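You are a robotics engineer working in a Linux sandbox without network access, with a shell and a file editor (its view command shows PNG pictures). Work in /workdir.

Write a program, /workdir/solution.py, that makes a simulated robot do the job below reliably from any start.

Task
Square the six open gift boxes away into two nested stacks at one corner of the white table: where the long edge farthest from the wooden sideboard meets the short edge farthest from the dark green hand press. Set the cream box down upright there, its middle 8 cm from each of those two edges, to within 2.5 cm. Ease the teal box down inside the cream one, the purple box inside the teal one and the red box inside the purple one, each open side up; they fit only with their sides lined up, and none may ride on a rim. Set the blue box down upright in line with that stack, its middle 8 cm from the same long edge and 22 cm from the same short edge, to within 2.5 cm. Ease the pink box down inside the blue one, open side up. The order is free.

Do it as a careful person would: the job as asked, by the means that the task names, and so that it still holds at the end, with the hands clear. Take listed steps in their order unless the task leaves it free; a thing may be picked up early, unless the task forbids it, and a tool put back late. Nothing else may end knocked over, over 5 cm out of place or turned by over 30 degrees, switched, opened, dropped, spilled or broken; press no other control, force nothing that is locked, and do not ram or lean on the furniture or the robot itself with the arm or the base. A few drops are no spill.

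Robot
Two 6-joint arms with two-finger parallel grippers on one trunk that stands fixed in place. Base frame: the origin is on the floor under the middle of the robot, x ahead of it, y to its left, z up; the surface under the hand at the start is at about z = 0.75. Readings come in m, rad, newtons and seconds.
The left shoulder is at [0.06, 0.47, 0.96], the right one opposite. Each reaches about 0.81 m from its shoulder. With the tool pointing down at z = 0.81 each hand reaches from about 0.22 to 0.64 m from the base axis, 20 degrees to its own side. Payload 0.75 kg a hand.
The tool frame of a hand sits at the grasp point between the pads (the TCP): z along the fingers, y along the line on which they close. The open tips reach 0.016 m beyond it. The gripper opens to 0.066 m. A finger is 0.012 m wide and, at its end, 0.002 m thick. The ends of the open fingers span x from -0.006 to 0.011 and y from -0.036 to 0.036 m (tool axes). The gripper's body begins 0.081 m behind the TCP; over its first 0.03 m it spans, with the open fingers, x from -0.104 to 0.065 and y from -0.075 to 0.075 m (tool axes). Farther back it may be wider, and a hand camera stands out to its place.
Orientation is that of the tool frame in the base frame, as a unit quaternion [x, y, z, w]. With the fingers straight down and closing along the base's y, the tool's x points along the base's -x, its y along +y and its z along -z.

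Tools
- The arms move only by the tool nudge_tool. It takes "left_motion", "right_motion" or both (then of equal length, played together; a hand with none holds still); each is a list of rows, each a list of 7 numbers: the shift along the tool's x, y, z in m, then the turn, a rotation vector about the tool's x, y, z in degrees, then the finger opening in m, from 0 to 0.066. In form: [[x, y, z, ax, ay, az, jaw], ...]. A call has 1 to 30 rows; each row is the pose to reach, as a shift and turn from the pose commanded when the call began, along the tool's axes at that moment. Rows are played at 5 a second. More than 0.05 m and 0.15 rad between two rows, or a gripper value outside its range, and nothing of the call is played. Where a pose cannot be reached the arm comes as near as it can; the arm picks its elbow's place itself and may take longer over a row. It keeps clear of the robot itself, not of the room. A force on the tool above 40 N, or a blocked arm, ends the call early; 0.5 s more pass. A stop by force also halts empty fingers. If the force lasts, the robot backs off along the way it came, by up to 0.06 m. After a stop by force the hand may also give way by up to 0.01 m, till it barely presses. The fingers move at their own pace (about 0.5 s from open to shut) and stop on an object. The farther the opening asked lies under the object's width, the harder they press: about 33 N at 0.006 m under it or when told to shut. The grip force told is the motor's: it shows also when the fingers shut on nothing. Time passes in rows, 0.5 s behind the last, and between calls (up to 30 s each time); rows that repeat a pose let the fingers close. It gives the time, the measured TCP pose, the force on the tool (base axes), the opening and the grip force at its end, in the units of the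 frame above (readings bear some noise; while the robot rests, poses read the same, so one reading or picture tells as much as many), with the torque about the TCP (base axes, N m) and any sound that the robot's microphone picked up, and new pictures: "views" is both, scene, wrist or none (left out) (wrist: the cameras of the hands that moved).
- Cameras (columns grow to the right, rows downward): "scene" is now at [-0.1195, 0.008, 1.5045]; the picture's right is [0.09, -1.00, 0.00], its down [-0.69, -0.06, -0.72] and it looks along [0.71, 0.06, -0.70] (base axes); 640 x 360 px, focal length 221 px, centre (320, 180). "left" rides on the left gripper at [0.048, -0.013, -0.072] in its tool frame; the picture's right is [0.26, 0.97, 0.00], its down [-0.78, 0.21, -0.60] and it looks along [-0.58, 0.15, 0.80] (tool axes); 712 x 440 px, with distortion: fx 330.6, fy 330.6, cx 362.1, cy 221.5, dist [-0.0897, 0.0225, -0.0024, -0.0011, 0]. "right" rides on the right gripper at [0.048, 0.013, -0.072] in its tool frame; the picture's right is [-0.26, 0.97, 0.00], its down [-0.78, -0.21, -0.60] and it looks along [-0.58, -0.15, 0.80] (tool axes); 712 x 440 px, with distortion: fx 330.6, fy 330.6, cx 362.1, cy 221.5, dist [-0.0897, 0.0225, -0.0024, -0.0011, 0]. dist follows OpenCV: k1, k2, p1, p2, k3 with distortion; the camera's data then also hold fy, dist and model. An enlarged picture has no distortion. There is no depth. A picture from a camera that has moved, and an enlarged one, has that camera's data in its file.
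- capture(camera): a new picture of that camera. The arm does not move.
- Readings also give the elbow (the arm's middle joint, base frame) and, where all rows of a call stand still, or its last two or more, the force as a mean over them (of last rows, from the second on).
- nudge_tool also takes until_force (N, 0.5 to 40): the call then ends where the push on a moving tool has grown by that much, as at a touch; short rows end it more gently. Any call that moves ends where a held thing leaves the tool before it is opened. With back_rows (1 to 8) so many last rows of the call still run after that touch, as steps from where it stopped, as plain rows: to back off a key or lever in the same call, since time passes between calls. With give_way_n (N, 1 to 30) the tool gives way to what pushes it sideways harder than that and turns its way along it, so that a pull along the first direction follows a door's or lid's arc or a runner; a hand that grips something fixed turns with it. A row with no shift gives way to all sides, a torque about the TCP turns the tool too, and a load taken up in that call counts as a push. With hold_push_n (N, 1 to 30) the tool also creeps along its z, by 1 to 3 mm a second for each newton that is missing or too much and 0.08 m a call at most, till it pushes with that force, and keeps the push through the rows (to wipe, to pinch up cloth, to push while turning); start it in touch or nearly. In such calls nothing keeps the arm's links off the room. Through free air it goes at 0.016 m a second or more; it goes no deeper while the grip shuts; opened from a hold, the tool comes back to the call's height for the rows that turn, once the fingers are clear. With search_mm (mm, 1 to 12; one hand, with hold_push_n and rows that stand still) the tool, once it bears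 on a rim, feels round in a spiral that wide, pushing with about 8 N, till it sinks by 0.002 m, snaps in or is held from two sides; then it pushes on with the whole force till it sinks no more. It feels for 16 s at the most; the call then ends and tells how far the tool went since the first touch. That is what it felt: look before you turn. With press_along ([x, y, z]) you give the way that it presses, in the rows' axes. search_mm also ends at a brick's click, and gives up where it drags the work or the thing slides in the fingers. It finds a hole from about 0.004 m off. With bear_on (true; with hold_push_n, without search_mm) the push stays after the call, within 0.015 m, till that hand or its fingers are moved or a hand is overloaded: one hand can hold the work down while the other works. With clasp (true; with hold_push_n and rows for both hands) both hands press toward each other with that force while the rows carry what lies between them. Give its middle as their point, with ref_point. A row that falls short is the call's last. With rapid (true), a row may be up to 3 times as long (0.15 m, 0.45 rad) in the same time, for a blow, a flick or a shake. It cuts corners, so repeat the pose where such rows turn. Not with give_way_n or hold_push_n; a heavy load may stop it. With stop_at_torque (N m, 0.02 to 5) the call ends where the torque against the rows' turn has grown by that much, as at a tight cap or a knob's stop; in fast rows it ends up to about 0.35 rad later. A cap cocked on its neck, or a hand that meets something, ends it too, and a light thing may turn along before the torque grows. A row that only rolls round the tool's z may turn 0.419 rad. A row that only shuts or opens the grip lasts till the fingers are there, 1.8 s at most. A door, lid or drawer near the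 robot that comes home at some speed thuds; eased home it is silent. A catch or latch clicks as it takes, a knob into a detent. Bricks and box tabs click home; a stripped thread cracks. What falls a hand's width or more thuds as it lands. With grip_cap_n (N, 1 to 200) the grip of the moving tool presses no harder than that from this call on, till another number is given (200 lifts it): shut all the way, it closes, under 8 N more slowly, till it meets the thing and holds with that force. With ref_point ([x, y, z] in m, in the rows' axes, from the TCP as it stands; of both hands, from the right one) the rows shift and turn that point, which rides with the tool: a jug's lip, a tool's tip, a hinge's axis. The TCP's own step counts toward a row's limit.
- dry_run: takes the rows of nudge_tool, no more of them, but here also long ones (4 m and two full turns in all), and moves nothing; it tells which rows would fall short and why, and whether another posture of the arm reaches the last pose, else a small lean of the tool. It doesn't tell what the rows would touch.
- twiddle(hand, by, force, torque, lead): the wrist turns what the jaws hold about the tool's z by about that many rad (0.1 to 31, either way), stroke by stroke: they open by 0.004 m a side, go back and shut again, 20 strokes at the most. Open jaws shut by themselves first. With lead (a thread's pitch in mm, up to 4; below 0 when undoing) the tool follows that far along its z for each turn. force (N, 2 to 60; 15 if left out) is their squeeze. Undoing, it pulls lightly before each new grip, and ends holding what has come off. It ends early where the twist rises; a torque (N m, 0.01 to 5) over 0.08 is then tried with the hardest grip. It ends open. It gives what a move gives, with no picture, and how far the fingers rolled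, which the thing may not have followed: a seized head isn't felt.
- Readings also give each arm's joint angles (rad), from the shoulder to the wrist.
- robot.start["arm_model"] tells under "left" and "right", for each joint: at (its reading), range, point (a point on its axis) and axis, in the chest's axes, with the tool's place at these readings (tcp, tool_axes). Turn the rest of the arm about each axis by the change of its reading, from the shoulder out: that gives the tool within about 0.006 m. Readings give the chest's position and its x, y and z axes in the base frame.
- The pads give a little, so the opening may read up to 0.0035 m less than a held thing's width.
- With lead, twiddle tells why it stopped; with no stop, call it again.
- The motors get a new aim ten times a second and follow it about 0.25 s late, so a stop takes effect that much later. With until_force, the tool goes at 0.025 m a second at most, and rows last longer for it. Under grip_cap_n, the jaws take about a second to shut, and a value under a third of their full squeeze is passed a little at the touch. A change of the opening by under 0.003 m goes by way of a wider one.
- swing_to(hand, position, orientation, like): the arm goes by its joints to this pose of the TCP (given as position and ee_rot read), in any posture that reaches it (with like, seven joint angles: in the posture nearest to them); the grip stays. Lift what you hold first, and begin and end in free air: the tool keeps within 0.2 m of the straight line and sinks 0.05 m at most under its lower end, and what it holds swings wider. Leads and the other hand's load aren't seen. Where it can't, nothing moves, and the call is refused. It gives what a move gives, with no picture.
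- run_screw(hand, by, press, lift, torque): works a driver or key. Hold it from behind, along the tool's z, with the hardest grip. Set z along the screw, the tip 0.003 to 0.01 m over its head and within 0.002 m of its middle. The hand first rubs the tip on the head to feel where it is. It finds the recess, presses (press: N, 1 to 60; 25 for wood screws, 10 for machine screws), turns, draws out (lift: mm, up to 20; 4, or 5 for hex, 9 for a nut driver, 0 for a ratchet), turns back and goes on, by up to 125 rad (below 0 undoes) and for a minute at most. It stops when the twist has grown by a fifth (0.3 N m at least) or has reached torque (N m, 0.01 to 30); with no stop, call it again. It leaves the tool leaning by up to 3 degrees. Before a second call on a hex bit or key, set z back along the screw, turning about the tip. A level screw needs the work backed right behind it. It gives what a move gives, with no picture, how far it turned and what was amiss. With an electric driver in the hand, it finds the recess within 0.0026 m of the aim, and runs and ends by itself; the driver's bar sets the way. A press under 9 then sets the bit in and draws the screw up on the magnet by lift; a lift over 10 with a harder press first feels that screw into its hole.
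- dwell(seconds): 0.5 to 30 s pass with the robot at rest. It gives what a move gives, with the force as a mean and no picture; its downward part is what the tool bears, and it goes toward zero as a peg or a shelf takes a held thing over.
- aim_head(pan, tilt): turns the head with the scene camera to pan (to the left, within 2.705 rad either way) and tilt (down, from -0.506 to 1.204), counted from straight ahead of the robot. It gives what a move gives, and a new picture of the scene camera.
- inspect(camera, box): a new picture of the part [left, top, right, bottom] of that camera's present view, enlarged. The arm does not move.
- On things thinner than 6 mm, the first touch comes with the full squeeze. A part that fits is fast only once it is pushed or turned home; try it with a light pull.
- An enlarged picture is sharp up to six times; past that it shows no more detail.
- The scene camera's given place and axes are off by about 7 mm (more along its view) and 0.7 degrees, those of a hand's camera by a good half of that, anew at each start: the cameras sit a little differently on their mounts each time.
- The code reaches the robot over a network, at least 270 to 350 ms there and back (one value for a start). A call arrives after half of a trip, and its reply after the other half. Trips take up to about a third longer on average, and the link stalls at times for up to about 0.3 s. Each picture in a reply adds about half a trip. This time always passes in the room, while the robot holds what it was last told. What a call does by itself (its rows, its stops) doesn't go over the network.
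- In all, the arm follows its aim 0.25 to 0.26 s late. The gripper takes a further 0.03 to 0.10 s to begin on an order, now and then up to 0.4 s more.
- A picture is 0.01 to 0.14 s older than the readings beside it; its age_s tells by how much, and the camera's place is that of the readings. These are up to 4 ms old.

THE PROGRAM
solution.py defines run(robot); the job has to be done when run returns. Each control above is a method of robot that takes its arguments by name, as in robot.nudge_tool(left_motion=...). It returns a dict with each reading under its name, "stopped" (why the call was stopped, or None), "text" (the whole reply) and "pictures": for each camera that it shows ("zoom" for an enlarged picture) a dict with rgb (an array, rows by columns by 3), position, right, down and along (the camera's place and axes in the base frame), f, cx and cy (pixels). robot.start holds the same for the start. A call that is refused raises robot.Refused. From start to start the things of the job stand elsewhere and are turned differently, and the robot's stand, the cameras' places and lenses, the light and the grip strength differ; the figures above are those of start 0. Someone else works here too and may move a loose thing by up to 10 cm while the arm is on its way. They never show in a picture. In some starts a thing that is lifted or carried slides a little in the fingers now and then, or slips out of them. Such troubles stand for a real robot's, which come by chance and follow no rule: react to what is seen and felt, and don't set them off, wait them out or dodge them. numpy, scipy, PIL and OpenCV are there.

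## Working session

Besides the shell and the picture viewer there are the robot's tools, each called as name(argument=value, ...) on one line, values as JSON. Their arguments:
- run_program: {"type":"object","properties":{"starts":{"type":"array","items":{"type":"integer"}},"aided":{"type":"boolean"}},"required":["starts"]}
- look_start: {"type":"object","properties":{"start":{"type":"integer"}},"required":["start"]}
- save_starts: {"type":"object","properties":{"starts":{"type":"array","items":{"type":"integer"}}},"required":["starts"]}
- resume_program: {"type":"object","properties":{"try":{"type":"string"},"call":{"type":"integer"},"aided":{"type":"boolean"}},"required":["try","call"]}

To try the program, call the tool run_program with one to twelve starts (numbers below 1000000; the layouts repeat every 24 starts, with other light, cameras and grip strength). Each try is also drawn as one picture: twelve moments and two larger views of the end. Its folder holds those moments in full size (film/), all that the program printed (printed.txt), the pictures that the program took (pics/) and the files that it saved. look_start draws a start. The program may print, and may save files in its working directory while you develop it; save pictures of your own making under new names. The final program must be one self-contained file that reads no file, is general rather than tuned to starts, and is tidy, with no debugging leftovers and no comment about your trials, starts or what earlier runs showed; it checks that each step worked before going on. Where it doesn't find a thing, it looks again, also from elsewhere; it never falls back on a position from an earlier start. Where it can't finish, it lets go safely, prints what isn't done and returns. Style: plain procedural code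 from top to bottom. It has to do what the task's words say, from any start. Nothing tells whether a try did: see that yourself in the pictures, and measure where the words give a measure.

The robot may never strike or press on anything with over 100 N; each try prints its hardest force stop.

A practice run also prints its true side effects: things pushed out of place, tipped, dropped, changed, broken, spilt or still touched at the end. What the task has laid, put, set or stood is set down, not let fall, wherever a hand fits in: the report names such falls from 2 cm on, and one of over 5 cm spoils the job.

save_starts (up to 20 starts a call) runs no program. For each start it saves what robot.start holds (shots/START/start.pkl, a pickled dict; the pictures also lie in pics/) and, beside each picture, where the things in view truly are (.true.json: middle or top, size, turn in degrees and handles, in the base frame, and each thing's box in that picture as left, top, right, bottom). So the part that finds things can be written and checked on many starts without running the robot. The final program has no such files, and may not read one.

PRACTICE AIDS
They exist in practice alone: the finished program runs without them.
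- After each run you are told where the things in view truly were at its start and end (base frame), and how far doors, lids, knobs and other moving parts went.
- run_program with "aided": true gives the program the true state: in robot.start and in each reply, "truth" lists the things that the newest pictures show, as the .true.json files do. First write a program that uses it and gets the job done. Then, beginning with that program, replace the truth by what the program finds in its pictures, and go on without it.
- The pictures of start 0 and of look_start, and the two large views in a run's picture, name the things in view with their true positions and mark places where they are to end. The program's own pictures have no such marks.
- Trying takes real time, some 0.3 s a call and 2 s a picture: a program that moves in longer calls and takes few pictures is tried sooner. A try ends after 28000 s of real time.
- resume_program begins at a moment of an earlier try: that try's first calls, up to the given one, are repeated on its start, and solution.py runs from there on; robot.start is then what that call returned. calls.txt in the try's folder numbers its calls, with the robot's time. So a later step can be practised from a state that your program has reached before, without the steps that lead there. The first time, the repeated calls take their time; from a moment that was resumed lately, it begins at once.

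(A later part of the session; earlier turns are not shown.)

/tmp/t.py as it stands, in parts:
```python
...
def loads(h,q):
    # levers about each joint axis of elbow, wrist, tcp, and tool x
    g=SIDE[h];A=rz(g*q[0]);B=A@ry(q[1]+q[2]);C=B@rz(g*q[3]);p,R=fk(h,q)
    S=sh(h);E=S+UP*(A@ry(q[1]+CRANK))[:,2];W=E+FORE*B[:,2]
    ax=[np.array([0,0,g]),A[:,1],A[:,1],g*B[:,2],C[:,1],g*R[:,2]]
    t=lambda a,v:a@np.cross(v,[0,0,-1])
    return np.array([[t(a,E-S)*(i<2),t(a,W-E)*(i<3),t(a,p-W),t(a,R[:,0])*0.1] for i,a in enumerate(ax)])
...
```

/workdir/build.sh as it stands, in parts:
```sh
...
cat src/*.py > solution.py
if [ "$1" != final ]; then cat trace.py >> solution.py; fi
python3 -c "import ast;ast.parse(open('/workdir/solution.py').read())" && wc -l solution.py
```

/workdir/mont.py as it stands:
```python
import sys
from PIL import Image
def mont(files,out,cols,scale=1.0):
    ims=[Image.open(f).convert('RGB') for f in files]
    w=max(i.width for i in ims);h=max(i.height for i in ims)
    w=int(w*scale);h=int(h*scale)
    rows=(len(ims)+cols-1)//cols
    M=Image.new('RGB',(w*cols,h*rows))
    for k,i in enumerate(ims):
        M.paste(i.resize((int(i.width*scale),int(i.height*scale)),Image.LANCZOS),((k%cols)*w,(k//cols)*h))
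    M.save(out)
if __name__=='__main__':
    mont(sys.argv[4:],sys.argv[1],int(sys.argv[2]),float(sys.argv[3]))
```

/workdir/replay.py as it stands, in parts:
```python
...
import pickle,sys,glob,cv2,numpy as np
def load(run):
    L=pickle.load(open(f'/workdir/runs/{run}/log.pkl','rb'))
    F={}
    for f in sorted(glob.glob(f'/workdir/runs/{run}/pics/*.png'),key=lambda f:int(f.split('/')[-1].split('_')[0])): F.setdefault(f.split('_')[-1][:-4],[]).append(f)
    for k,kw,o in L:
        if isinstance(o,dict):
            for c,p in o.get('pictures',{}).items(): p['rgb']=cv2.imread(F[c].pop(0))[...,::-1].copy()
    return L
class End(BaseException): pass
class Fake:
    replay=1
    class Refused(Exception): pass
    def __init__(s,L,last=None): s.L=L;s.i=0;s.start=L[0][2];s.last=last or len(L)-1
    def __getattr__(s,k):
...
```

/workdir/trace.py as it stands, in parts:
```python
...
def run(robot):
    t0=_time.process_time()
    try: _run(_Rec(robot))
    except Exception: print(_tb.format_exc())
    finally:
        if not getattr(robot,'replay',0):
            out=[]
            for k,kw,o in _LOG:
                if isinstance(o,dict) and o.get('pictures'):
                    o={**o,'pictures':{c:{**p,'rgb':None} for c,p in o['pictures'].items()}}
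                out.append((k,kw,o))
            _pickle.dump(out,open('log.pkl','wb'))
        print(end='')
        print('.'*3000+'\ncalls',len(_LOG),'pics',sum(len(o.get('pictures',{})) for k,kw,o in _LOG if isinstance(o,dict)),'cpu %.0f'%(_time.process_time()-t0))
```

run_program(starts=[0,1,2,3], aided=true)

```text
start 0: the program ran to its end; ended at 392 s after 200 calls; force stops 0; side effects: none; picture: runs/009_start0/film.png
truly, at the start (base frame, m): large gift box middle [0.428, 0.02, 0.771], turned 0.0 degrees; table front strip top [0.46, -0.75, 0.75], turned -90.0 degrees; wide gift box middle [0.55, 0.15, 0.773], turned -90.0 degrees; spare box top [0.428, 0.02, 0.754], turned 0.0 degrees; tall gift box middle [0.577, 0.027, 0.778], turned -68.0 degrees; stock box top [0.55, 0.15, 0.754], turned -90.0 degrees; small gift box middle [0.405, -0.147, 0.768], turned 137.0 degrees; stock box top [0.577, 0.027, 0.754], turned -68.0 degrees; medium gift box middle [0.686, 0.177, 0.773], turned 98.0 degrees; small gift box middle [0.538, -0.112, 0.768], turned -9.0 degrees; resin pendant middle [0.663, -0.126, 0.752], turned -110.0 degrees; resin pendant middle [0.663, -0.196, 0.752], turned -60.0 degrees; resin pendant middle [0.673, -0.161, 0.752], turned -85.0 degrees
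truly, at the end (base frame, m): large gift box middle [0.413, 0.15, 0.771], turned 0.0 degrees; table front strip top [0.46, -0.75, 0.75], turned -90.0 degrees; wide gift box middle [0.414, 0.151, 0.777], turned -91.0 degrees; spare box top [0.413, 0.15, 0.754], turned 0.0 degrees; tall gift box middle [0.414, 0.149, 0.786], turned -91.0 degrees; stock box top [0.414, 0.151, 0.758], turned -91.0 degrees; small gift box middle [0.413, 0.151, 0.78], turned 179.0 degrees; stock box top [0.414, 0.149, 0.762], turned -91.0 degrees; medium gift box middle [0.41, 0.001, 0.773], turned 82.0 degrees; small gift box middle [0.412, 0.001, 0.772], turned -8.0 degrees; stock box top [0.41, 0.001, 0.754], turned 82.0 degrees; stray pony bead middle [0.635, -0.35, 0.752], turned -90.0 degrees
truly, parts that move: uv lamp tray slides from 0 (shut) to 95 (open) mm: 0 at the start, 0 to 0 on the way, 0 at the end; uv lamp start key slides from 0 (shut) to 2 (open) mm: -0 at the start, -0 to -0 on the way, -0 at the end; cleaner start key slides from 0 (shut) to 2 (open) mm: -0 at the start, -0 to -0 on the way, -0 at the end
.....................................................................................................................................................................................................................................................................................................................................................................................................................................................................................................................................................................................................................................................................................................................................................................................................................................................................................................................................................................................................................................................................................................................................................................................................................................................................................................................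....................................................................................................................................................................................................................................................................................................................................................................................................................................................................................................................................................................................................................................................................................................................................................................................................................................................................................................................................................................................................................................................................................................................................................................................................................................................
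calls 201 pics 139 cpu 39

start 1: the program ran to its end; ended at 399 s after 217 calls; force stops 0; side effects: none; picture: runs/009_start1/film.png
truly, at the start (base frame, m): large gift box middle [0.36, -0.03, 0.771], turned -90.0 degrees; table front strip top [0.41, -0.75, 0.75], turned -90.0 degrees; wide gift box middle [0.495, 0.172, 0.773], turned 152.0 degrees; spare box top [0.36, -0.03, 0.754], turned -90.0 degrees; tall gift box middle [0.533, -0.001, 0.778], turned -167.0 degrees; stock box top [0.495, 0.172, 0.754], turned 152.0 degrees; small gift box middle [0.324, -0.242, 0.768], turned 39.0 degrees; medium gift box middle [0.634, 0.174, 0.773], turned 174.0 degrees; small gift box middle [0.52, -0.137, 0.768], turned 120.0 degrees; stock box top [0.634, 0.174, 0.754], turned 174.0 degrees; resin pendant middle [0.613, -0.196, 0.752], turned -60.0 degrees; resin pendant middle [0.613, -0.126, 0.752], turned -110.0 degrees; resin pendant middle [0.623, -0.161, 0.752], turned -85.0 degrees; metal bangle middle [0.625, -0.29, 0.753], turned -90.0 degrees
truly, at the end (base frame, m): large gift box middle [0.355, 0.147, 0.771], turned -92.0 degrees; table front strip top [0.41, -0.75, 0.75], turned -90.0 degrees; wide gift box middle [0.354, 0.145, 0.777], turned 178.0 degrees; spare box top [0.355, 0.147, 0.754], turned -92.0 degrees; tall gift box middle [0.355, 0.143, 0.786], turned 178.0 degrees; stock box top [0.354, 0.145, 0.758], turned 178.0 degrees; small gift box middle [0.354, 0.142, 0.78], turned -1.0 degrees; stock box top [0.355, 0.143, 0.762], turned 178.0 degrees; medium gift box middle [0.357, 0.004, 0.773], turned 176.0 degrees; small gift box middle [0.356, 0.005, 0.772], turned 176.0 degrees; stock box top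 [0.357, 0.004, 0.754], turned 176.0 degrees; stray pony bead middle [0.585, -0.35, 0.752], turned -90.0 degrees; metal bangle middle [0.625, -0.29, 0.753], turned -90.0 degrees; resin pendant middle [0.613, -0.196, 0.752], turned -60.0 degrees; resin pendant middle [0.623, -0.161, 0.752], turned -85.0 degrees; ring dish middle [0.635, -0.425, 0.762], turned -90.0 degrees
truly, parts that move: uv lamp tray slides from 0 (shut) to 95 (open) mm: 0 at the start, 0 to 0 on the way, 0 at the end; uv lamp start key slides from 0 (shut) to 2 (open) mm: -0 at the start, -0 to -0 on the way, -0 at the end
..................................................................................................................................................................................................................................................................................................................................................................................................................................................................................................................................................................................................................................................................................................................................................................................................................................................................................................................................................................................................................................................................................................................................................................................................................................................................................................................................................................................................................................................................................................................................................................................................................................................................................................................................................................................................................................................................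.......................................................................................................................................................................................................................................................................................................................................................................................................................................................................................................................................................................................................................................................................................................
calls 218 pics 155 cpu 41

start 2: the program ran to its end; ended at 387 s after 199 calls; force stops 0; side effects: none; picture: runs/009_start2/film.png
truly, at the start (base frame, m): large gift box middle [0.381, 0.084, 0.771], turned 99.0 degrees; table front strip top [0.46, -0.65, 0.75], turned -90.0 degrees; wide gift box middle [0.54, 0.254, 0.773], turned 0.0 degrees; spare box top [0.381, 0.084, 0.754], turned 99.0 degrees; tall gift box middle [0.555, 0.09, 0.778], turned -102.0 degrees; stock box top [0.54, 0.254, 0.754], turned 0.0 degrees; small gift box middle [0.382, -0.131, 0.768], turned 124.0 degrees; stock box top [0.555, 0.09, 0.754], turned -102.0 degrees; medium gift box middle [0.663, 0.261, 0.773], turned 80.0 degrees; small gift box middle [0.568, -0.113, 0.768], turned -66.0 degrees; stock box top [0.663, 0.261, 0.754], turned 80.0 degrees
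truly, at the end (base frame, m): large gift box middle [0.409, 0.248, 0.771], turned 90.0 degrees; table front strip top [0.46, -0.65, 0.75], turned -90.0 degrees; wide gift box middle [0.41, 0.249, 0.777], turned 0.0 degrees; tall gift box middle [0.412, 0.247, 0.786], turned -90.0 degrees; small gift box middle [0.412, 0.246, 0.78], turned 90.0 degrees; stock box top [0.412, 0.247, 0.762], turned -90.0 degrees; medium gift box middle [0.663, 0.261, 0.773], turned 80.0 degrees; small gift box middle [0.568, -0.113, 0.768], turned -66.0 degrees; stock box top [0.663, 0.261, 0.754], turned 80.0 degrees; uv lamp start key middle [0.78, 0.07, 0.829], slid to -0.0 (shut 0.0, open 0.002); uv lamp tray middle [0.788, 0.11, 0.768], slid to 0.0 (shut 0.0, open 0.095); uv resin lamp middle [0.81, 0.11, 0.79], turned -90.0 degrees; resin pendant middle [0.663, -0.026, 0.752], turned -110.0 degrees; resin pendant middle [0.673, -0.061, 0.752], turned -85.0 degrees; uv resin lamp cord middle [0.918, 0.211, 0.76]; uv resin lamp plug middle [0.94, 0.283, 0.825], turned 0.0 degrees
truly, parts that move: uv lamp start key slides from 0 (shut) to 2 (open) mm: -0 at the start, -0 to -0 on the way, -0 at the end; uv lamp tray slides from 0 (shut) to 95 (open) mm: 0 at the start, 0 to 0 on the way, 0 at the end
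................................................................................................................................................................................................................................................................................................................................................................................................................................................................................................................................................................................................................................................................................................................................................................................................................................................................................................................................................................................................................................................................................................................................................................................................................................................................................................................................................................................................................................................................................................................................................................................................................................................................................................................................................................................................................................................................................................................................................................................................................................................................................................................................................................................................................................................................................................................................................................................................................................................................................................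.........................................................................
calls 200 pics 141 cpu 38

start 3: the program ran to its end; ended at 223 s after 132 calls; force stops 0; side effects: none; picture: runs/009_start3/film.png
truly, at the start (base frame, m): large gift box middle [0.371, -0.006, 0.771], turned -120.0 degrees; table front strip top [0.41, -0.75, 0.75], turned -90.0 degrees; wide gift box middle [0.5, 0.15, 0.773], turned -90.0 degrees; spare box top [0.371, -0.006, 0.754], turned -120.0 degrees; tall gift box middle [0.51, 0.01, 0.778], turned -90.0 degrees; stock box top [0.5, 0.15, 0.754], turned -90.0 degrees; small gift box middle [0.388, -0.17, 0.768], turned 76.0 degrees; stock box top [0.51, 0.01, 0.754], turned -90.0 degrees; medium gift box middle [0.627, 0.072, 0.773], turned -159.0 degrees; small gift box middle [0.511, -0.128, 0.768], turned -161.0 degrees; stock box top [0.627, 0.072, 0.754], turned -159.0 degrees; resin pendant middle [0.613, -0.126, 0.752], turned -110.0 degrees; resin pendant middle [0.613, -0.196, 0.752], turned -60.0 degrees; resin pendant middle [0.623, -0.161, 0.752], turned -85.0 degrees; metal bangle middle [0.625, -0.29, 0.753], turned -90.0 degrees
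truly, at the end (base frame, m): large gift box middle [0.355, 0.144, 0.771], turned -93.0 degrees; table front strip top [0.41, -0.75, 0.75], turned -90.0 degrees; wide gift box middle [0.356, 0.143, 0.777], turned -94.0 degrees; spare box top [0.355, 0.144, 0.754], turned -93.0 degrees; tall gift box middle [0.355, 0.141, 0.786], turned -94.0 degrees; stock box top [0.356, 0.143, 0.758], turned -94.0 degrees; small gift box middle [0.353, 0.14, 0.78], turned 86.0 degrees; stock box top [0.355, 0.141, 0.762], turned -94.0 degrees; medium gift box middle [0.627, 0.072, 0.773], turned -159.0 degrees; small gift box middle [0.511, -0.128, 0.768], turned -161.0 degrees; stock box top [0.627, 0.072, 0.754], turned -159.0 degrees; stray pony bead middle [0.585, -0.35, 0.752], turned -90.0 degrees; metal bangle middle [0.625, -0.29, 0.753], turned -90.0 degrees; resin pendant middle [0.613, -0.196, 0.752], turned -60.0 degrees; resin pendant middle [0.623, -0.161, 0.752], turned -85.0 degrees; ring dish middle [0.635, -0.425, 0.762], turned -90.0 degrees
truly, parts that move: uv lamp tray slides from 0 (shut) to 95 (open) mm: 0 at the start, 0 to 0 on the way, 0 at the end; uv lamp start key slides from 0 (shut) to 2 (open) mm: -0 at the start, -0 to -0 on the way, -0 at the end
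................................................................................................................................................................................................................................................................................................................................................................................................................................................................................................................................................................................................................................................................................................................................................................................................................................................................................................................................................................................................................................................................................................................................................................................................................................................................................................................................................................................................................................................................................................................................................................................................................................................................................................................................................................................................................................................................................................................................................................................................................................................................................................................................................................................................................................................................................................................................................................................................................................................................................................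..........................................................................
calls 133 pics 95 cpu 24
```

```bash
cd /workdir && for s in 0 1 2 3; do echo == $s; grep -E 'SHIFT|SETBACK|missing|STOP|REFUSED|Error' runs/009_start$s/printed.txt | cut -c1-170; done; tail -32 runs/009_start2/printed.txt | grep -v '^\.\.\.' | cut -c1-200; tail -12 runs/009_start3/printed.txt | grep -v '^\.\.\.' | cut -c1-200
```

```text
== 0
#8 SHIFT cream -> [408.3 153.1] left cost 0.2 lean 8 q [ 0.9  0.8  1.3 -0.1  1.  -2.2] [ 0.7  0.5  1.8 -0.1  0.7 -2.3] mount [-0.4  1.8  5. ] {-1: 2, 1: 2}
#31 SHIFT teal -> cream left cost 0.3 lean 8 q [ 0.6  0.8  1.3  0.1  1.  -1. ] [ 0.8  0.5  1.8  0.1  0.8 -0.9] mount [-0.4  1.8  5. ] {-1: 3, 1: 2}
#64 SHIFT purple -> teal left cost 6.6 lean 32 q [ 0.7  0.9  1.1  0.4  0.7 -0.7] [ 0.6  0.4  2.1  0.9  0.6 -1.7] mount [-0.4  1.8  5. ] {-1: 4, 1: 2}
#96 SHIFT red -> purple left cost 11.8 lean 32 q [ 1.1  1.   0.9 -0.3  0.7  0.5] [ 0.9  0.4  2.1 -1.   0.5  1.8] mount [-0.3  1.8  5. ] {-1: 5, 1: 3}
#129 SHIFT blue -> [410.8  13.1] left cost 5.4 lean 32 q [ 0.5  0.9  1.  -0.5  0.8  0.9] [ 1.1  0.7  1.6 -0.7  0.8  1.6] mount [-0.3  1.8  5. ] {-1: 6, 1: 4}
SETBACK the blue box is not where it was
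#136 SHIFT blue -> [410.8  13.1] left cost 5.4 lean 32 q [ 0.5  0.9  1.  -0.5  0.8  0.9] [ 1.1  0.7  1.6 -0.7  0.8  1.6] mount [-0.3  1.8  5. ] {-1: 7, 1: 5}
#160 SHIFT pink -> blue right cost 1.5 lean 16 q [ 0.7  0.8  1.2 -0.3  0.9 -2.2] [ 1.   0.8  1.2 -0.3  1.  -2. ] mount [-4.   2.5  7.1] {-1: 2, 1: 2}
SETBACK the pink box is not where it was
#168 SHIFT pink -> blue right cost 7.5 lean 24 q [ 0.7  1.   0.9  0.3  1.  -0.9] [ 0.9  0.7  1.4  0.4  0.7 -1. ] mount [-4.   2.6  7.1] {-1: 3, 1: 3}
== 1
#8 SHIFT cream -> [358. 146.] left cost 0.2 lean 8 q [ 1.   0.8  1.2 -0.1  1.  -2. ] [ 0.8  0.4  2.  -0.2  0.7 -2.2] mount [-2.7 -0.5  1.6] {-1: 2, 1: 2}
   STOP 14 stopped in row 10 (left hand): the held thing left the tool; the commanded pose is now the measured one
SETBACK the left arm was stopped: stopped in row 10 (left hand): the held thing left the tool; the commanded pose is now the measured one
#20 SHIFT cream -> [358. 146.] left cost 0.0 lean 0 q [ 1.   0.8  1.3  0.   1.1 -2.1] [ 0.7  0.5  1.9 -0.   0.8 -2.4] mount [-2.7 -0.5  1.6] {-1: 3, 1: 2}
#43 SHIFT teal -> cream left cost 0.1 lean 0 q [ 0.6  0.6  1.5 -0.   1.  -1.4] [ 0.9  0.5  1.8  0.   0.9 -0.6] mount [-2.7 -0.5  1.6] {-1: 4, 1: 2}
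#75 SHIFT purple -> teal left cost 6.3 lean 32 q [ 0.8  0.9  1.1  0.4  0.7 -0.8] [ 0.7  0.3  2.2  1.   0.5 -1.7] mount [-2.7 -0.5  1.6] {-1: 5, 1: 2}
#107 SHIFT red -> purple right cost 8.1 lean 32 q [ 0.3  0.4  2.2  0.7  0.9 -2.4] [ 1.1  0.9  1.   0.4  0.7 -0.7] mount [-4.1  2.1  5.3] {-1: 2, 1: 1}
#147 SHIFT blue -> [358.   6.] left cost 2.6 lean 24 q [ 0.5  0.8  1.2 -0.2  0.7 -2.6] [ 1.1  0.6  1.6 -0.5  0.8 -1.6] mount [-2.6 -0.5  1.6] {-1: 6, 1: 3}
#172 SHIFT pink -> blue right cost 0.5 lean 8 q [ 0.6  0.8  1.2  0.2  1.1 -1.6] [ 1.   0.8  1.3  0.1  1.  -0.6] mount [-4.2  2.1  5.2] {-1: 3, 1: 1}
SETBACK the pink box is not where it was
#181 SHIFT pink -> blue right cost 3.5 lean 24 q [ 0.8  0.8  1.2 -0.2  0.7  0.4] [ 1.   0.6  1.6  0.4  0.6 -0.9] mount [-4.1  2.1  5.2] {-1: 4, 1: 2}
== 2
#8 SHIFT cream -> [401.2 241.4] left cost 0.0 lean 0 q [ 1.   0.7  1.5  0.   1.  -0.4] [ 0.7  0.4  2.  -0.   0.7 -0.9] mount [3.5 0.2 1.4] {-1: 2, 1: 2}
#31 SHIFT teal -> cream left cost 0.3 lean 0 q [ 0.5  0.6  1.5 -0.   1.  -1.1] [ 0.7  0.4  2.   0.   0.8 -0.9] mount [3.5 0.2 1.3] {-1: 3, 1: 2}
#63 SHIFT purple -> teal left cost 3.0 lean 24 q [ 0.7  0.8  1.3 -0.3  0.7 -2.5] [ 0.6  0.2  2.2 -0.7  0.4 -1.9] mount [3.6 0.3 1.1] {-1: 4, 1: 3}
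#107 SHIFT red -> [392.1 -18.6] right cost 1.4 lean 8 q [ 0.8  0.5  1.8  0.2  0.8 -1.5] [ 1.   0.8  1.3  0.1  1.  -0.7] mount [-2.5 -1.   1.8] {-1: 2, 1: 2}
#131 SHIFT red -> purple left cost 1.2 lean 8 q [ 1.   0.9  1.1 -0.1  1.1 -2.1] [ 0.6  0.3  2.  -0.1  0.6 -2.5] mount [3.6 0.3 1.1] {-1: 5, 1: 3}
   STOP 137 stopped in row 10 (left hand): the held thing left the tool; the commanded pose is now the measured one
SETBACK the left arm was stopped: stopped in row 10 (left hand): the held thing left the tool; the commanded pose is now the measured one
#143 SHIFT red -> purple left cost 0.7 lean 8 q [ 1.   0.8  1.2 -0.1  1.1 -2.1] [ 0.6  0.3  2.  -0.1  0.6 -2.5] mount [3.7 0.3 1.1] {-1: 5, 1: 4}
   STOP 150 stopped in row 12 (left hand): the held thing left the tool; the commanded pose is now the measured one
SETBACK the left arm was stopped: stopped in row 12 (left hand): the held thing left the tool; the commanded pose is now the measured one
#156 SHIFT red -> purple left cost 0.0 lean 0 q [ 0.7  0.7  1.5 -0.   1.   2.2] [ 0.5  0.5  1.7 -0.   0.9  2.1] mount [3.7 0.3 1. ] {-1: 5, 1: 5}
#191 SHIFT blue -> [401.6 101.4] left cost 2.7 lean 24 q [ 0.5  0.9  1.1 -0.2  0.8  0.4] [ 1.   0.7  1.5 -0.5  0.8  1.4] mount [3.8 0.3 0.9] {-1: 6, 1: 6}
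SETBACK the blue box is not where it was
#198 SHIFT blue -> [401.6 101.4] left cost 2.7 lean 24 q [ 0.5  0.9  1.1 -0.2  0.8  0.4] [ 1.   0.7  1.5 -0.5  0.8  1.4] mount [3.8 0.3 0.9] {-1: 6, 1: 7}
SETBACK the blue box is not where it was
== 3
#8 SHIFT cream -> [350. 148.] left cost 0.1 lean 0 q [ 1.1  0.8  1.3  0.   1.1 -1. ] [ 0.9  0.5  1.9 -0.   0.8 -0.6] mount [ 5.2  0.3 -3.8] {-1: 2, 1: 2}
#31 SHIFT teal -> cream left cost 0.0 lean 0 q [ 0.7  0.7  1.4 -0.   1.1 -0.9] [ 0.9  0.4  1.9 -0.   0.8 -0.6] mount [ 5.2  0.3 -3.9] {-1: 2, 1: 3}
#63 SHIFT purple -> teal left cost 3.7 lean 24 q [ 0.9  0.9  1.1 -0.4  0.9 -2.1] [ 1.   0.3  2.1 -0.7  0.6 -1.6] mount [ 5.2  0.3 -3.9] {-1: 3, 1: 3}
#100 SHIFT red -> purple right cost 7.9 lean 32 q [ 0.7  0.3  2.2  1.3  0.4 -1.9] [ 1.1  0.9  1.   0.4  0.7 -0.7] mount [2.2 4.2 4.6] {-1: 2, 1: 2}
missing
#160   sight red 0.95:98 err [-10.6  -7.2  -1.9  -3.7  -0.7  -2.5] miss [ 0.7 -0.9 14.7 -0.1 -0.1  0.2]
#161   sight red 0.96:94 err [-10.3  -7.4  -1.4  -3.5  -0.7  -2.5] miss [-0.4 -0.8  1.5 -0.2 -0.4 -0.4]
#162   sight red 0.95:94 err [-10.5  -7.5  -1.7  -3.5  -0.8  -2.5] miss [ 0.3 -0.2 -1.1  0.3 -0.2 -0. ]
#163   grip red 0.86:78 w 2.1 change [-0.2  0.1  0.1  0.3 -0.1  0.2] depth 6.9 wall -1.4
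#164   grip red 0.87:78 w 2.1 change [-0.2 -0.   0.6  0.1 -0.   0. ] depth 6.4 wall -1.6
#165   grip red 0.78:77 w 2.1 change [ 0.1 -0.7  8.2  0.8  0.1 -0.1] depth -1.8 wall -1.5
#167   watch red 1.00:105/0.80:123 rel xy [5.5 0.4] over rim [25.6 26.2 20.1 19.5] yaw -0.1 host 1.00:34/0.89:56[403.1 242.7] TRUE [4. 0.] z 19 yaw 0 tilt 5 err [-10.6  -9.5   3.6  -2.4  -4.9  -2.7]
#170   watch red 0.98:107/0.79:121 rel xy [ 0.5 -0.6] over rim [11.4 11.  11.1 11.4] yaw 0.0 host 0.95:19/0.91:33[403.1 242.8] TRUE [ 1. -1.] z 10 yaw 0 tilt 1 err [-10.   -8.9   2.9  -2.6  -5.2  -2.5
#173   watch red 1.00:116/0.82:105 rel xy [ 0.4 -0.9] over rim [5.6 5.4 4.9 5.2] yaw 0.4 host 0.96:27/0.83:24[402.9 242.1] TRUE [ 0. -1.] z 4 yaw 0 tilt 1 err [-10.6  -9.1   3.4  -2.7  -5.4  -2.5]
#176   watch red 1.00:116/0.76:104 rel xy [-0.7 -0.9] over rim [-4.6 -4.5 -4.7 -4.7] yaw 0.1 host 0.98:43/0.91:44[402.9 242.1] TRUE [-1. -1.] z -6 yaw 0 tilt 1 err [-10.5  -9.1   3.1  -2.7  -5.6  -2.5
#179   watch red 0.99:96/0.79:76 rel xy [-1.6  0.2] over rim [-21.6 -21.5 -21.9 -22. ] yaw 0.1 host 0.95:42/0.97:40[402.1 242.1] TRUE [-2.  0.] z -23 yaw 0 tilt 1 err [-10.4  -9.1   3.3  -2.6  -5.7  -
#182   watch red 0.99:69/0.67:49 rel xy [-1.9 -0.8] over rim [-38.9 -39.5 -40.  -39.5] yaw 0.0 host 1.00:86/0.62:78[402.4 242.2] TRUE [-1. -1.] z -42 yaw 0 tilt 1 err [-10.4  -9.    3.9  -2.8  -5.8  -
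#191 survey t=360 corner [320.9 321.1] {'teal': 'cream', 'purple': 'teal', 'red': 'purple'} errL [-3.9 -8.4 -3.4 -1.3 -3.4 -2.1] errR [-7.5  1.6  4.5  4.3  0.9 -5. ]
      pink [ 559.2 -117.6  750. ] 23.6 tilt 0.0 0.84:142/0.87:142/0.91:85
      purple [405.  241.8 757. ] 0.2 tilt 0.0 0.89:102/0.82:102/0.71:102
      teal [402.9 242.9 753.5] 0.3 tilt 0.0 0.95:55/0.90:42/0.95:41
      blue [652.4 252.8 750. ] -10.3 tilt 0.0 0.77:142/0.67:6/0.87:142
      cream [402.  242.8 750. ] -0.1 tilt 0.0 0.59:136/0.90:111/0.70:115
      red [405.7 241.7 760.5] -0.0 tilt 0.0 0.94:64/0.44:59/0.28:50
#191 SHIFT blue -> [401.6 101.4] left cost 2.7 lean 24 q [ 0.5  0.9  1.1 -0.2  0.8  0.4] [ 1.   0.7  1.5 -0.5  0.8  1.4] mount [3.8 0.3 0.9] {-1: 6, 1: 6}
SETBACK the blue box is not where it was
#198 survey t=378 corner [320.9 321.1] {'teal': 'cream', 'purple': 'teal', 'red': 'purple'} errL [-3.3 -8.1 -2.7 -1.2 -3.4 -2.3] errR [-7.6  2.1  4.6  4.2  0.9 -5.1]
      pink [ 559.2 -117.4  750. ] 23.7 tilt 0.0 0.80:142/0.88:142/0.84:90
      purple [405.  241.8 757. ] 0.2 tilt 0.0 0.87:102/0.82:102/0.80:102
      teal [402.9 242.8 753.5] 0.3 tilt 0.0 0.95:55/0.93:42/0.95:41
      blue [652.3 252.8 750. ] -10.2 tilt 0.0 0.77:142/0.75:8/0.89:142
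      cream [402.  242.8 750. ] -0.1 tilt 0.0 0.61:137/0.93:111/0.68:115
      red [405.7 241.7 760.5] -0.0 tilt 0.0 0.92:65/0.43:60/0.38:50
#198 SHIFT blue -> [401.6 101.4] left cost 2.7 lean 24 q [ 0.5  0.9  1.1 -0.2  0.8  0.4] [ 1.   0.7  1.5 -0.5  0.8  1.4] mount [3.8 0.3 0.9] {-1: 6, 1: 7}
SETBACK the blue box is not where it was
calls 200 pics 141 cpu 38
#118   watch red 0.95:82/0.96:107 rel xy [-0.3  1.3] over rim [-3.5 -3.5 -3.7 -3.7] yaw 0.1 host 1.00:19/0.95:39[350.9 146. ] TRUE [-1.  0.] z -4 yaw 0 tilt 0 err [-6.2  0.1 11.3  4.7  6.2 -5.5]
#121   watch red 1.00:67/0.99:86 rel xy [ 2.4 -0.9] over rim [-20.  -20.1 -19.9 -19.8] yaw 0.3 host 0.96:45/0.93:30[351.2 146.4] TRUE [ 2. -2.] z -21 yaw 0 tilt 0 err [-5.6  0.3 11.4  4.7  6.  -5.7]
#124   watch red 1.00:64/0.93:87 rel xy [2.2 0.4] over rim [-34.3 -34.6 -34.3 -34. ] yaw -0.2 host 1.00:55/0.96:47[351.1 147.1] TRUE [2. 0.] z -35 yaw 0 tilt 0 err [-4.6  0.6 12.1  4.3  5.8 -6.1]
#132 survey t=221 corner [270. 228.] {'teal': 'cream', 'purple': 'teal'} errL [-7.5 -3.6 -2.3 -2.   0.2  5.5] errR [-11.6   9.8   7.8   6.9   2.2  -4.8]
      pink [ 500.3 -125.6  750. ] 19.1 tilt 0.0 0.77:142/0.85:142/0.91:142
      purple [345.1 142.1 757. ] -3.8 tilt 0.0 0.80:102/0.83:90/0.71:73
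      teal [345.3 143.  753.5] -4.3 tilt 0.0 0.90:70/0.92:24/0.71:31
      blue [615.   72.5 750. ] 21.2 tilt 0.0 0.70:142/0.75:139/0.66:142
      cream [344.8 144.3 750. ] -3.3 tilt 0.0 0.68:142/0.97:58/0.58:69
missing
calls 133 pics 95 cpu 24
```

```bash
cd /workdir && grep -E 'watch (red|pink)|grip (red|pink)' runs/009_start[01]/printed.txt | cut -d: -f2- | sed 's/ err.*//' | cut -c1-200
```

```text
#101   grip red 0.68:74 w 1.9 change [-0.  -0.6  0.6 -0.7 -0.   0. ] depth 1.0 wall -1.3
#102   grip red 0.68:77 w 1.9 change [ 0.   0.3  0.3 -0.2  0.1  0.1] depth 0.6 wall -1.3
#103   grip red 0.68:77 w 1.9 change [-0.1  0.   0.   1.   0.1  0.1] depth 0.7 wall -1.4
#105   watch red 0.95:57/0.92:134 rel xy [-8.1 -1.8] over rim [25.4 25.5 23.9 23.7] yaw 0.3 host 0.90:31/0.98:48[408.9 153.6] TRUE [-8. -3.] z 24 yaw 0 tilt 1
#108   watch red 0.95:57/0.89:123 rel xy [-0.1 -0.3] over rim [11.4 11.3 10.7 10.9] yaw -0.1 host 0.91:23/0.86:29[409.1 153.5] TRUE [ 0. -1.] z 10 yaw 0 tilt 0
#111   watch red 0.95:59/0.93:109 rel xy [1.  0.3] over rim [4.4 4.4 4.8 4.8] yaw -0.0 host 0.92:24/0.88:16[409.1 153.5] TRUE [1. 0.] z 3 yaw 0 tilt 1
#114   watch red 0.96:74/0.84:117 rel xy [0.9 0.6] over rim [-5.  -5.  -4.8 -4.7] yaw 0.5 host 0.92:39/0.91:43[408.9 153.6] TRUE [0. 0.] z -6 yaw 0 tilt 1
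#117   watch red 1.00:39/0.93:96 rel xy [-0.  -1.3] over rim [-20.4 -20.2 -20.6 -20.9] yaw 0.0 host 0.97:35/0.90:42[408.7 153.3] TRUE [ 0. -2.] z -22 yaw 0 tilt 1
#120   watch red 1.00:35/0.80:70 rel xy [-0.8 -2.2] over rim [-37.2 -37.7 -37.2 -36.8] yaw -0.1 host 0.98:46/0.85:89[409.7 152.2] TRUE [-1. -2.] z -39 yaw 0 tilt 0
#173   grip pink 0.80:75 w 1.9 change [ 0.3 -0.2  0.2  0.1 -0.1 -0. ] depth 3.3 wall -1.4
#174   grip pink 0.81:72 w 1.9 change [-0.  -0.1  0.1 -0.1 -0.1  0. ] depth 3.1 wall -1.5
#175   grip pink 0.81:62 w 1.9 change [-0.2  0.1  0.3 -0.1 -0.1  0. ] depth 2.9 wall -1.5
#177   watch pink 1.00:86/0.85:110 rel xy [ 0.8 -1.4] over rim [29.7 30.2 28.6 28.1] yaw 0.1 host 0.96:84/0.85:53[409.4  12.5] TRUE [ 0. -3.] z 30 yaw 0 tilt 1
#180   watch pink 1.00:76/0.86:91 rel xy [-0.1  0.6] over rim [13.1 12.9 13.  13.2] yaw -0.0 host 0.97:70/0.74:23[409.6  12.5] TRUE [-1.  0.] z 14 yaw 0 tilt 0
#183   watch pink 1.00:88/0.86:94 rel xy [-0.2  0.2] over rim [3.1 3.7 4.  3.4] yaw 0.3 host 0.96:85/0.87:31[409.3  12.4] TRUE [-1.  0.] z 3 yaw 1 tilt 1
#186   watch pink 1.00:86/0.85:102 rel xy [-0.5  0.6] over rim [-3.6 -3.2 -3.3 -3.8] yaw 0.2 host 0.95:81/0.89:56[409.3  12.4] TRUE [-1.  0.] z -4 yaw 1 tilt 0
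#189   watch pink 0.99:67/0.84:87 rel xy [0.9 0.1] over rim [-20.3 -19.9 -20.  -20.4] yaw 0.0 host 0.96:76/0.91:58[409.2  12.4] TRUE [1. 0.] z -21 yaw 0 tilt 0
#192   watch pink 1.00:64/0.97:76 rel xy [ 1.5 -0. ] over rim [-36.2 -36.5 -35.  -34.8] yaw -0.7 host 0.96:78/0.95:75[410.2  12.6] TRUE [2. 0.] z -37 yaw 0 tilt 0
#114   grip red 0.82:76 w 2.1 change [ 0.1 -0.4  0.4  0.2 -0.  -0.1] depth 2.8 wall -1.3
#115   grip red 0.82:76 w 2.1 change [ 0.1 -0.   0.1  0.1 -0.1  0. ] depth 2.7 wall -1.5
#116   grip red 0.78:73 w 2.1 change [ 0.1  0.2  0.2 -0.2 -0.1  0. ] depth 2.5 wall -1.6
#118   watch red 1.00:74/1.00:103 rel xy [ -2.4 -16.1] over rim [18.6 13.1 13.3 18.9] yaw 0.8 host 0.86:44/0.76:33[357.3 143.3] TRUE [ -2. -15.] z 12 yaw 0 tilt 4
#121   watch red 1.00:82/0.98:102 rel xy [-3.4 -0.4] over rim [6.8 6.1 7.1 7.8] yaw 0.2 host 1.00:24/0.91:22[357.2 142.7] TRUE [-3. -1.] z 5 yaw 0 tilt 1
#124   watch red 0.99:74/0.99:102 rel xy [ 0.6 -1.7] over rim [2.6 2.3 2.6 3. ] yaw -0.4 host 0.94:16/0.88:24[357.  143.2] TRUE [ 1. -2.] z 1 yaw 0 tilt 1
#127   watch red 1.00:67/0.99:103 rel xy [-1.9  3.8] over rim [6.7 7.3 7.4 6.9] yaw 0.1 host 0.67:3/0.92:24[357.1 142.5] TRUE [-2.  3.] z 6 yaw 0 tilt 1
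#130   watch red 1.00:83/0.96:114 rel xy [-0.4  0.2] over rim [1.  0.9 0.7 0.8] yaw 0.4 host 0.79:24/0.91:35[357.1 142.1] TRUE [ 0. -1.] z 0 yaw 0 tilt 0
#133   watch red 0.99:83/0.99:102 rel xy [-0.2 -0.2] over rim [-2.9 -2.8 -2.5 -2.6] yaw -0.2 host 0.79:24/0.90:40[357.1 141.8] TRUE [ 0. -1.] z -4 yaw 0 tilt 1
#136   watch red 1.00:65/0.86:98 rel xy [ 1.6 -0.5] over rim [-19.5 -19.9 -19.9 -19.5] yaw 0.1 host 0.52:31/0.90:42[357.1 142. ] TRUE [ 1. -1.] z -21 yaw 0 tilt 1
#139   watch red 1.00:62/0.90:88 rel xy [ 1.9 -0.7] over rim [-34.9 -35.6 -35.8 -35. ] yaw -0.4 host 1.00:55/0.85:61[357.5 142.7] TRUE [ 2. -1.] z -37 yaw 0 tilt 1
#187   grip pink 0.73:62 w 2.1 change [ 0.1 -0.1  0.6  0.  -0.1 -0. ] depth 2.6 wall -1.3
#188   grip pink 0.65:62 w 2.1 change [-0.1  0.   0.4 -0.1 -0.1 -0. ] depth 2.2 wall -1.3
#189   grip pink 0.70:61 w 2.1 change [-0.   0.2  0.2 -0.1  0.3  0. ] depth 2.1 wall -1.1
#191   watch pink 1.00:76/0.83:96 rel xy [-0.5  2.1] over rim [25.5 26.3 25.3 24.6] yaw 0.8 host 0.95:66/0.91:35[359.5   4.5] TRUE [-1.  1.] z 27 yaw 1 tilt 1
#194   watch pink 1.00:67/0.80:96 rel xy [-0.8 -0.5] over rim [10.  10.9 11.1 10.2] yaw 0.8 host 0.99:67/0.90:29[359.5   4.1] TRUE [-1. -1.] z 11 yaw 1 tilt 1
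#197   watch pink 1.00:63/0.83:86 rel xy [ 0.9 -1.7] over rim [4.9 4.7 4.5 4.7] yaw 0.0 host 0.98:64/0.95:21[359.5   4.1] TRUE [ 1. -3.] z 6 yaw 0 tilt 0
#200   watch pink 1.00:79/0.86:95 rel xy [-0.6  0.3] over rim [3.1 3.3 3.2 2.9] yaw -0.3 host 0.98:81/0.97:31[359.2   4.1] TRUE [-1. -1.] z 4 yaw 0 tilt 0
#203   watch pink 1.00:73/0.84:94 rel xy [-1.   0.5] over rim [-3.5 -3.4 -3.2 -3.4] yaw 0.3 host 0.95:78/1.00:49[359.1   4.2] TRUE [-1.  0.] z -3 yaw 0 tilt 0
#206   watch pink 1.00:56/0.78:82 rel xy [ 2.4 -1.5] over rim [-21.3 -21.2 -21.  -21.2] yaw 0.1 host 1.00:71/0.98:43[359.8   4.2] TRUE [ 2. -2.] z -22 yaw 0 tilt 0
#209   watch pink 1.00:51/0.99:75 rel xy [1.8 0.9] over rim [-36.8 -36.7 -36.2 -36.3] yaw -0.1 host 1.00:68/1.00:71[360.1   3.6] TRUE [1. 1.] z -37 yaw 0 tilt 0
```

```bash
cd /workdir && python3 replay.py 009_start2 3 0.75 163 164 165 192 199 137 && cp v/a.png v/b.png && python3 replay.py 009_start0 3 0.75 130 137 138 161 162 163 101 && python3 mont.py v/c.png 1 1 v/b.png v/a.png; grep -A8 '#129 SHIFT\|#136 SHIFT\|#160 SHIFT' runs/009_start0/printed.txt | cut -c1-200 | grep -v '^     '; grep '  pink\|  blue' runs/009_start[01]/printed.txt
```

```text
#129 SHIFT blue -> [410.8  13.1] left cost 5.4 lean 32 q [ 0.5  0.9  1.  -0.5  0.8  0.9] [ 1.1  0.7  1.6 -0.7  0.8  1.6] mount [-0.3  1.8  5. ] {-1: 6, 1: 4}
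SETBACK the blue box is not where it was
#136 survey t=256 corner [327.  231.7] {'teal': 'cream', 'purple': 'teal', 'red': 'purple'} errL [-11.5  -3.8  -2.4  -1.4  -1.9   0.7] errR [ 4.3  4.1 -0.8 -1.6 -0.9  1.9]
#136 SHIFT blue -> [410.8  13.1] left cost 5.4 lean 32 q [ 0.5  0.9  1.  -0.5  0.8  0.9] [ 1.1  0.7  1.6 -0.7  0.8  1.6] mount [-0.3  1.8  5. ] {-1: 7, 1: 5}
#137   sight blue 0.98:62 err [-13.8   5.9  -3.1  -0.9  -0.9   0.7] miss [-2.5  9.1 91.   0.6  1.1 -0.1]
#138   sight blue 0.96:80 err [-12.3   6.7  -1.9  -1.1  -0.6   0.6] miss [ 1.8  1.2 47.  -0.4  0.4 -0. ]
#139   sight blue 0.78:87 err [-10.3   8.   -2.3  -1.4   0.3   0.5] miss [ 1.5  0.9 19.2 -0.4  1.  -0. ]
#140   sight blue 0.85:78 err [-12.    7.6  -0.5  -1.2   1.5   0.9] miss [-2.  -0.7  0.4  0.1  1.2  0.4]
#141   grip blue 0.83:52 w 1.9 change [ 0.  -0.  -1.7  0.   0.6  0. ] depth 10.2 wall -1.3
#142   grip blue 0.71:52 w 1.9 change [-0.1  0.1  0.3 -0.  -0.8 -0. ] depth 9.8 wall -1.2
#143   grip blue 0.75:52 w 1.9 change [ 0.9  0.2 -0.8 -0.1  0.5 -0. ] depth 10.6 wall -1.0
#145   watch blue 0.93:73/0.88:126 at [415.2  10. ] z [86.8 88.  88.7 87.5] yaw 0.7 TRUE [0.419, 0.005, 0.862] [0.838, 0.887] tilt 1 err [-6.   4.4 -4.7 -0.4  2.7  0.5]
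--
#160 SHIFT pink -> blue right cost 1.5 lean 16 q [ 0.7  0.8  1.2 -0.3  0.9 -2.2] [ 1.   0.8  1.2 -0.3  1.  -2. ] mount [-4.   2.5  7.1] {-1: 2, 1: 2}
#161   sight pink 0.97:139 err [-2.2 13.4 -0.1 -0.9 -1.1  2.3] miss [-7.5  6.8 88.8  0.9 -0.7  0.4]
SETBACK the pink box is not where it was
#168 survey t=332 corner [327.  231.7] {'teal': 'cream', 'purple': 'teal', 'red': 'purple'} errL [-9.5 -3.3 -2.2 -1.6 -1.8  0.7] errR [ 4.8  6.5  1.1 -2.  -0.5  1.9]
runs/009_start0/printed.txt:      pink [ 535.8 -104.9  750. ] -7.8 tilt 0.0 0.87:142/0.62:120/0.92:104
runs/009_start0/printed.txt:      blue [676.9 183.5 750. ] 8.7 tilt 0.0 0.85:126/0.56:48/0.95:115
runs/009_start0/printed.txt:      pink [ 535.8 -104.8  750. ] -7.8 tilt 0.0 0.87:142/0.63:133/0.90:106
runs/009_start0/printed.txt:      blue [676.6 183.9 750. ] 9.1 tilt 0.0 0.84:126/0.57:54/0.95:115
runs/009_start0/printed.txt:      pink [ 535.8 -104.8  750. ] -7.8 tilt 0.0 0.87:142/0.65:133/0.89:108
runs/009_start0/printed.txt:      blue [676.6 184.  750. ] 9.4 tilt 0.0 0.87:142/0.68:56/0.93:126
runs/009_start0/printed.txt:      pink [ 535.6 -104.9  750. ] -7.9 tilt 0.0 0.86:142/0.64:142/0.94:108
runs/009_start0/printed.txt:      blue [676.4 184.  750. ] 9.1 tilt 0.0 0.87:142/0.70:56/0.93:142
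runs/009_start0/printed.txt:      pink [ 535.8 -104.9  750. ] -7.9 tilt 0.0 0.87:142/0.66:142/0.97:108
runs/009_start0/printed.txt:      blue [676.5 183.9 750. ] 9.0 tilt 0.0 0.87:142/0.69:55/0.87:142
runs/009_start0/printed.txt:      pink [ 535.9 -104.9  750. ] -7.9 tilt 0.0 0.86:142/0.72:142/0.95:108
runs/009_start0/printed.txt:      blue [676.5 183.8 750. ] 9.0 tilt 0.0 0.87:142/0.68:59/0.86:142
runs/009_start0/printed.txt:      pink [ 535.8 -104.5  750. ] -7.8 tilt 0.0 0.87:142/0.69:140/0.97:108
runs/009_start0/printed.txt:      blue [409.8  12.3 750. ] 0.6 tilt 0.0 0.96:132/0.76:116/0.93:140
runs/009_start0/printed.txt:      blue [409.7  12.3 750. ] 0.5 tilt 0.0 0.93:138/0.78:115/0.94:140
runs/009_start0/printed.txt:      pink [562.9 -29.1 750. ] -7.5 tilt 0.0 0.88:142/0.80:142/0.97:142
runs/009_start0/printed.txt:      blue [406.2   5.6 750. ] -6.5 tilt 0.0 0.87:142/0.77:118/0.85:142
runs/009_start0/printed.txt:      pink [408.5   5.6 753.5] -6.3 tilt 0.0 0.71:114/0.41:74/0.74:86
runs/009_start1/printed.txt:      pink [ 518.7 -139.1  750. ] 30.7 tilt 0.0 0.80:142/0.76:111/0.93:92
runs/009_start1/printed.txt:      blue [630.  169.7 750. ] -5.6 tilt 0.0 0.71:132/0.64:78/0.90:135
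runs/009_start1/printed.txt:      pink [ 518.7 -139.   750. ] 30.8 tilt 0.0 0.77:142/0.78:111/0.94:93
runs/009_start1/printed.txt:      blue [630.  169.7 750. ] -5.6 tilt 0.0 0.69:132/0.67:85/0.91:135
runs/009_start1/printed.txt:      pink [ 518.9 -139.2  750. ] 30.8 tilt 0.0 0.79:142/0.78:111/0.92:93
runs/009_start1/printed.txt:      blue [629.5 169.9 750. ] -5.6 tilt 0.0 0.71:132/0.71:83/0.93:135
runs/009_start1/printed.txt:      pink [ 518.9 -139.2  750. ] 30.8 tilt 0.0 0.77:142/0.77:111/0.94:93
runs/009_start1/printed.txt:      blue [629.7 169.9 750. ] -5.6 tilt 0.0 0.71:142/0.71:86/0.94:135
runs/009_start1/printed.txt:      pink [ 518.7 -139.6  750. ] 30.7 tilt 0.0 0.80:142/0.74:142/0.95:91
runs/009_start1/printed.txt:      blue [629.7 170.  750. ] -5.7 tilt 0.0 0.74:142/0.73:89/0.95:142
runs/009_start1/printed.txt:      pink [ 518.9 -139.2  750. ] 30.8 tilt 0.0 0.81:142/0.75:142/0.95:102
runs/009_start1/printed.txt:      blue [629.6 169.9 750. ] -5.6 tilt 0.0 0.73:142/0.70:86/0.95:142
runs/009_start1/printed.txt:      pink [ 518.6 -138.9  750. ] 30.8 tilt 0.0 0.80:142/0.73:142/0.95:100
runs/009_start1/printed.txt:      blue [359.7   3.8 750. ] 0.4 tilt 0.0 0.88:142/0.85:105/0.96:135
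runs/009_start1/printed.txt:      blue [359.7   4.  750. ] 0.4 tilt 0.0 0.87:142/0.83:105/0.95:135
runs/009_start1/printed.txt:      pink [516.6 -67.8 750. ] 31.3 tilt 0.0 0.84:142/0.76:138/0.96:142
runs/009_start1/printed.txt:      blue [355.2   1.2 750. ] -3.0 tilt 0.0 0.76:142/0.82:114/0.88:142
runs/009_start1/printed.txt:      pink [355.6   2.9 753.5] -3.0 tilt 0.0 0.54:104/0.39:75/0.97:78Traceback (most recent call last):
  File "/workdir/replay.py", line 32, in <module>
    pics(sys.argv[1],[int(a) for a in sys.argv[4:]],int(sys.argv[2]),scale=float(sys.argv[3]))
    ~~~~^^^^^^^^^^^^^^^^^^^^^^^^^^^^^^^^^^^^^^^^^^^^^^^^^^^^^^^^^^^^^^^^^^^^^^^^^^^^^^^^^^^^^^
  File "/workdir/replay.py", line 26, in pics
    L=load(run);ims=[]
  File "/workdir/replay.py", line 4, in load
    L=pickle.load(open(f'/workdir/runs/{run}/log.pkl','rb'))
                  ~~~~^^^^^^^^^^^^^^^^^^^^^^^^^^^^^^^^^^^^^
FileNotFoundError: [Errno 2] No such file or directory: '/workdir/runs/009_start2/log.pkl'
```

View /workdir/v/c.png

```text
The path /workdir/v/c.png does not exist. Please provide a valid path.
```

```bash
cd /workdir && ls -la runs/009_start2 runs/009_start0 runs/009_start3; for s in 0 2 3; do ls runs/009_start$s/pics/*.png | wc -l; done; cat runs/009_start2/pics/$(ls runs/009_start2/pics | grep json | tail -1)
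```

```text
runs/009_start0:
total 1460
drwxr-xr-x  4 agent agent    4096 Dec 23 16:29 .
drwxr-xr-x 19 agent agent    4096 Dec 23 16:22 ..
-rw-r--r--  1 agent agent    4144 Jan  1  1970 calls.txt
drwxr-xr-x  2 agent agent    4096 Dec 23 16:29 film
-rw-r--r--  1 agent agent 1380215 Jan  1  1970 film.png
drwxr-xr-x  2 agent agent   12288 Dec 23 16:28 pics
-rw-r--r--  1 agent agent   19535 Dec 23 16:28 printed.txt
-rw-r--r--  1 agent agent   57137 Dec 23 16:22 solution.py

runs/009_start2:
total 1580
drwxr-xr-x  4 agent agent    4096 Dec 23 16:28 .
drwxr-xr-x 19 agent agent    4096 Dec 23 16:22 ..
-rw-r--r--  1 agent agent    4130 Jan  1  1970 calls.txt
drwxr-xr-x  2 agent agent    4096 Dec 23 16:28 film
-rw-r--r--  1 agent agent 1501043 Jan  1  1970 film.png
drwxr-xr-x  2 agent agent   12288 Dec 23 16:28 pics
-rw-r--r--  1 agent agent   20318 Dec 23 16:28 printed.txt
-rw-r--r--  1 agent agent   57137 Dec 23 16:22 solution.py

runs/009_start3:
total 1532
drwxr-xr-x  4 agent agent    4096 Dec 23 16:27 .
drwxr-xr-x 19 agent agent    4096 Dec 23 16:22 ..
-rw-r--r--  1 agent agent    2667 Jan  1  1970 calls.txt
drwxr-xr-x  2 agent agent    4096 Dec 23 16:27 film
-rw-r--r--  1 agent agent 1463921 Jan  1  1970 film.png
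drwxr-xr-x  2 agent agent   12288 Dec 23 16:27 pics
-rw-r--r--  1 agent agent   13657 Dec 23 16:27 printed.txt
-rw-r--r--  1 agent agent   57137 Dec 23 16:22 solution.py
139
141
95
{"position": [0.5586, 0.2152, 0.9484], "right": [-0.1058, 0.9908, -0.0843], "down": [0.5379, 0.1283, 0.8332], "along": [0.8364, 0.0429, -0.5466], "f": 330.6, "cx": 362.1, "cy": 221.5, "fy": 330.6, "dist": [-0.0897, 0.0225, -0.0024, -0.0011, 0], "model": "radial", "age_s": 0.042}
```

```bash
cd /workdir && python3 - <<'EOF'
s=open('trace.py').read()
a=s.index("            out=[]\n");b=s.index("        print(end='')")
s=s[:a]+'''            import base64,lzma,json
            K=('stopped','time','position','ee_rot','force','width','joint angles')
            out=[(k,{x:y for x,y in kw.items() if 'motion' not in x},o if isinstance(o,str) else {**{x:(y.tolist() if hasattr(y,'tolist') else y) for x,y in o.items() if x.endswith(K)},'pictures':list(o.get('pictures',{})),
                  **({'truth':[{x:t[x] for x in ('name','centre','yaw','tilt','foot_top_z')} for t in o['truth'] if 'gift' in t['name']]} if isinstance(o.get('truth'),list) else {})}) for k,kw,o in _LOG]
            print('LOG',base64.b64encode(lzma.compress(json.dumps(out).encode())).decode())
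'''+s[b:]
s=s.replace("        print(end='')\n","").replace("'.'*3000+'\\ncalls'","' '*3000+'\\ncalls'")
open('trace.py','w').write(s)
s=open('replay.py').read()
a=s.index("def load");b=s.index("class End")
s=s[:a]+'''def load(run):
    import base64,lzma,json
    L=json.loads(lzma.decompress(base64.b64decode([l for l in open(f'/workdir/runs/{run}/printed.txt') if l.startswith('LOG ')][0][4:])))
    F={}
    for f in sorted(glob.glob(f'/workdir/runs/{run}/pics/*.png'),key=lambda f:int(f.split('/')[-1].split('_')[0])): F.setdefault(f.split('_')[-1][:-4],[]).append(f)
    for k,kw,o in L:
        if isinstance(o,dict):
            P={}
            for c in o['pictures']:
                f=F[c].pop(0);P[c]={x:np.array(y) if isinstance(y,list) else y for x,y in json.load(open(f[:-3]+'json')).items()};P[c]['rgb']=cv2.imread(f)[...,::-1].copy()
            o['pictures']=P
    return L
'''+s[b:]
open('replay.py','w').write(s)
EOF
cd runs/009_start2/pics; ls *left.png | tail -12 | tr '\n' ' '; cd ../../009_start0/pics; ls *left.png *right.png | sort | tail -28 | tr '\n' ' '
```

```text
179_left.png 180_left.png 189_left.png 190_left.png 192_left.png 193_left.png 194_left.png 195_left.png 196_left.png 197_left.png 227_left.png 235_left.png 085_left.png 087_left.png 088_left.png 089_left.png 119_left.png 121_left.png 122_left.png 123_left.png 124_left.png 126_left.png 127_left.png 157_left.png 165_left.png 167_left.png 168_left.png 169_left.png 170_left.png 171_left.png 172_left.png 192_right.png 194_right.png 201_right.png 203_right.png 204_right.png 205_right.png 206_right.png 207_right.png 208_right.png 
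```

```bash
cd /workdir && A=runs/009_start2/pics; B=runs/009_start0/pics; python3 mont.py v/a.png 3 0.7 $A/195_left.png $A/196_left.png $A/197_left.png $A/227_left.png $B/157_left.png $B/165_left.png $B/192_right.png $B/194_right.png $B/124_left.png
```

```text
(no output)
```

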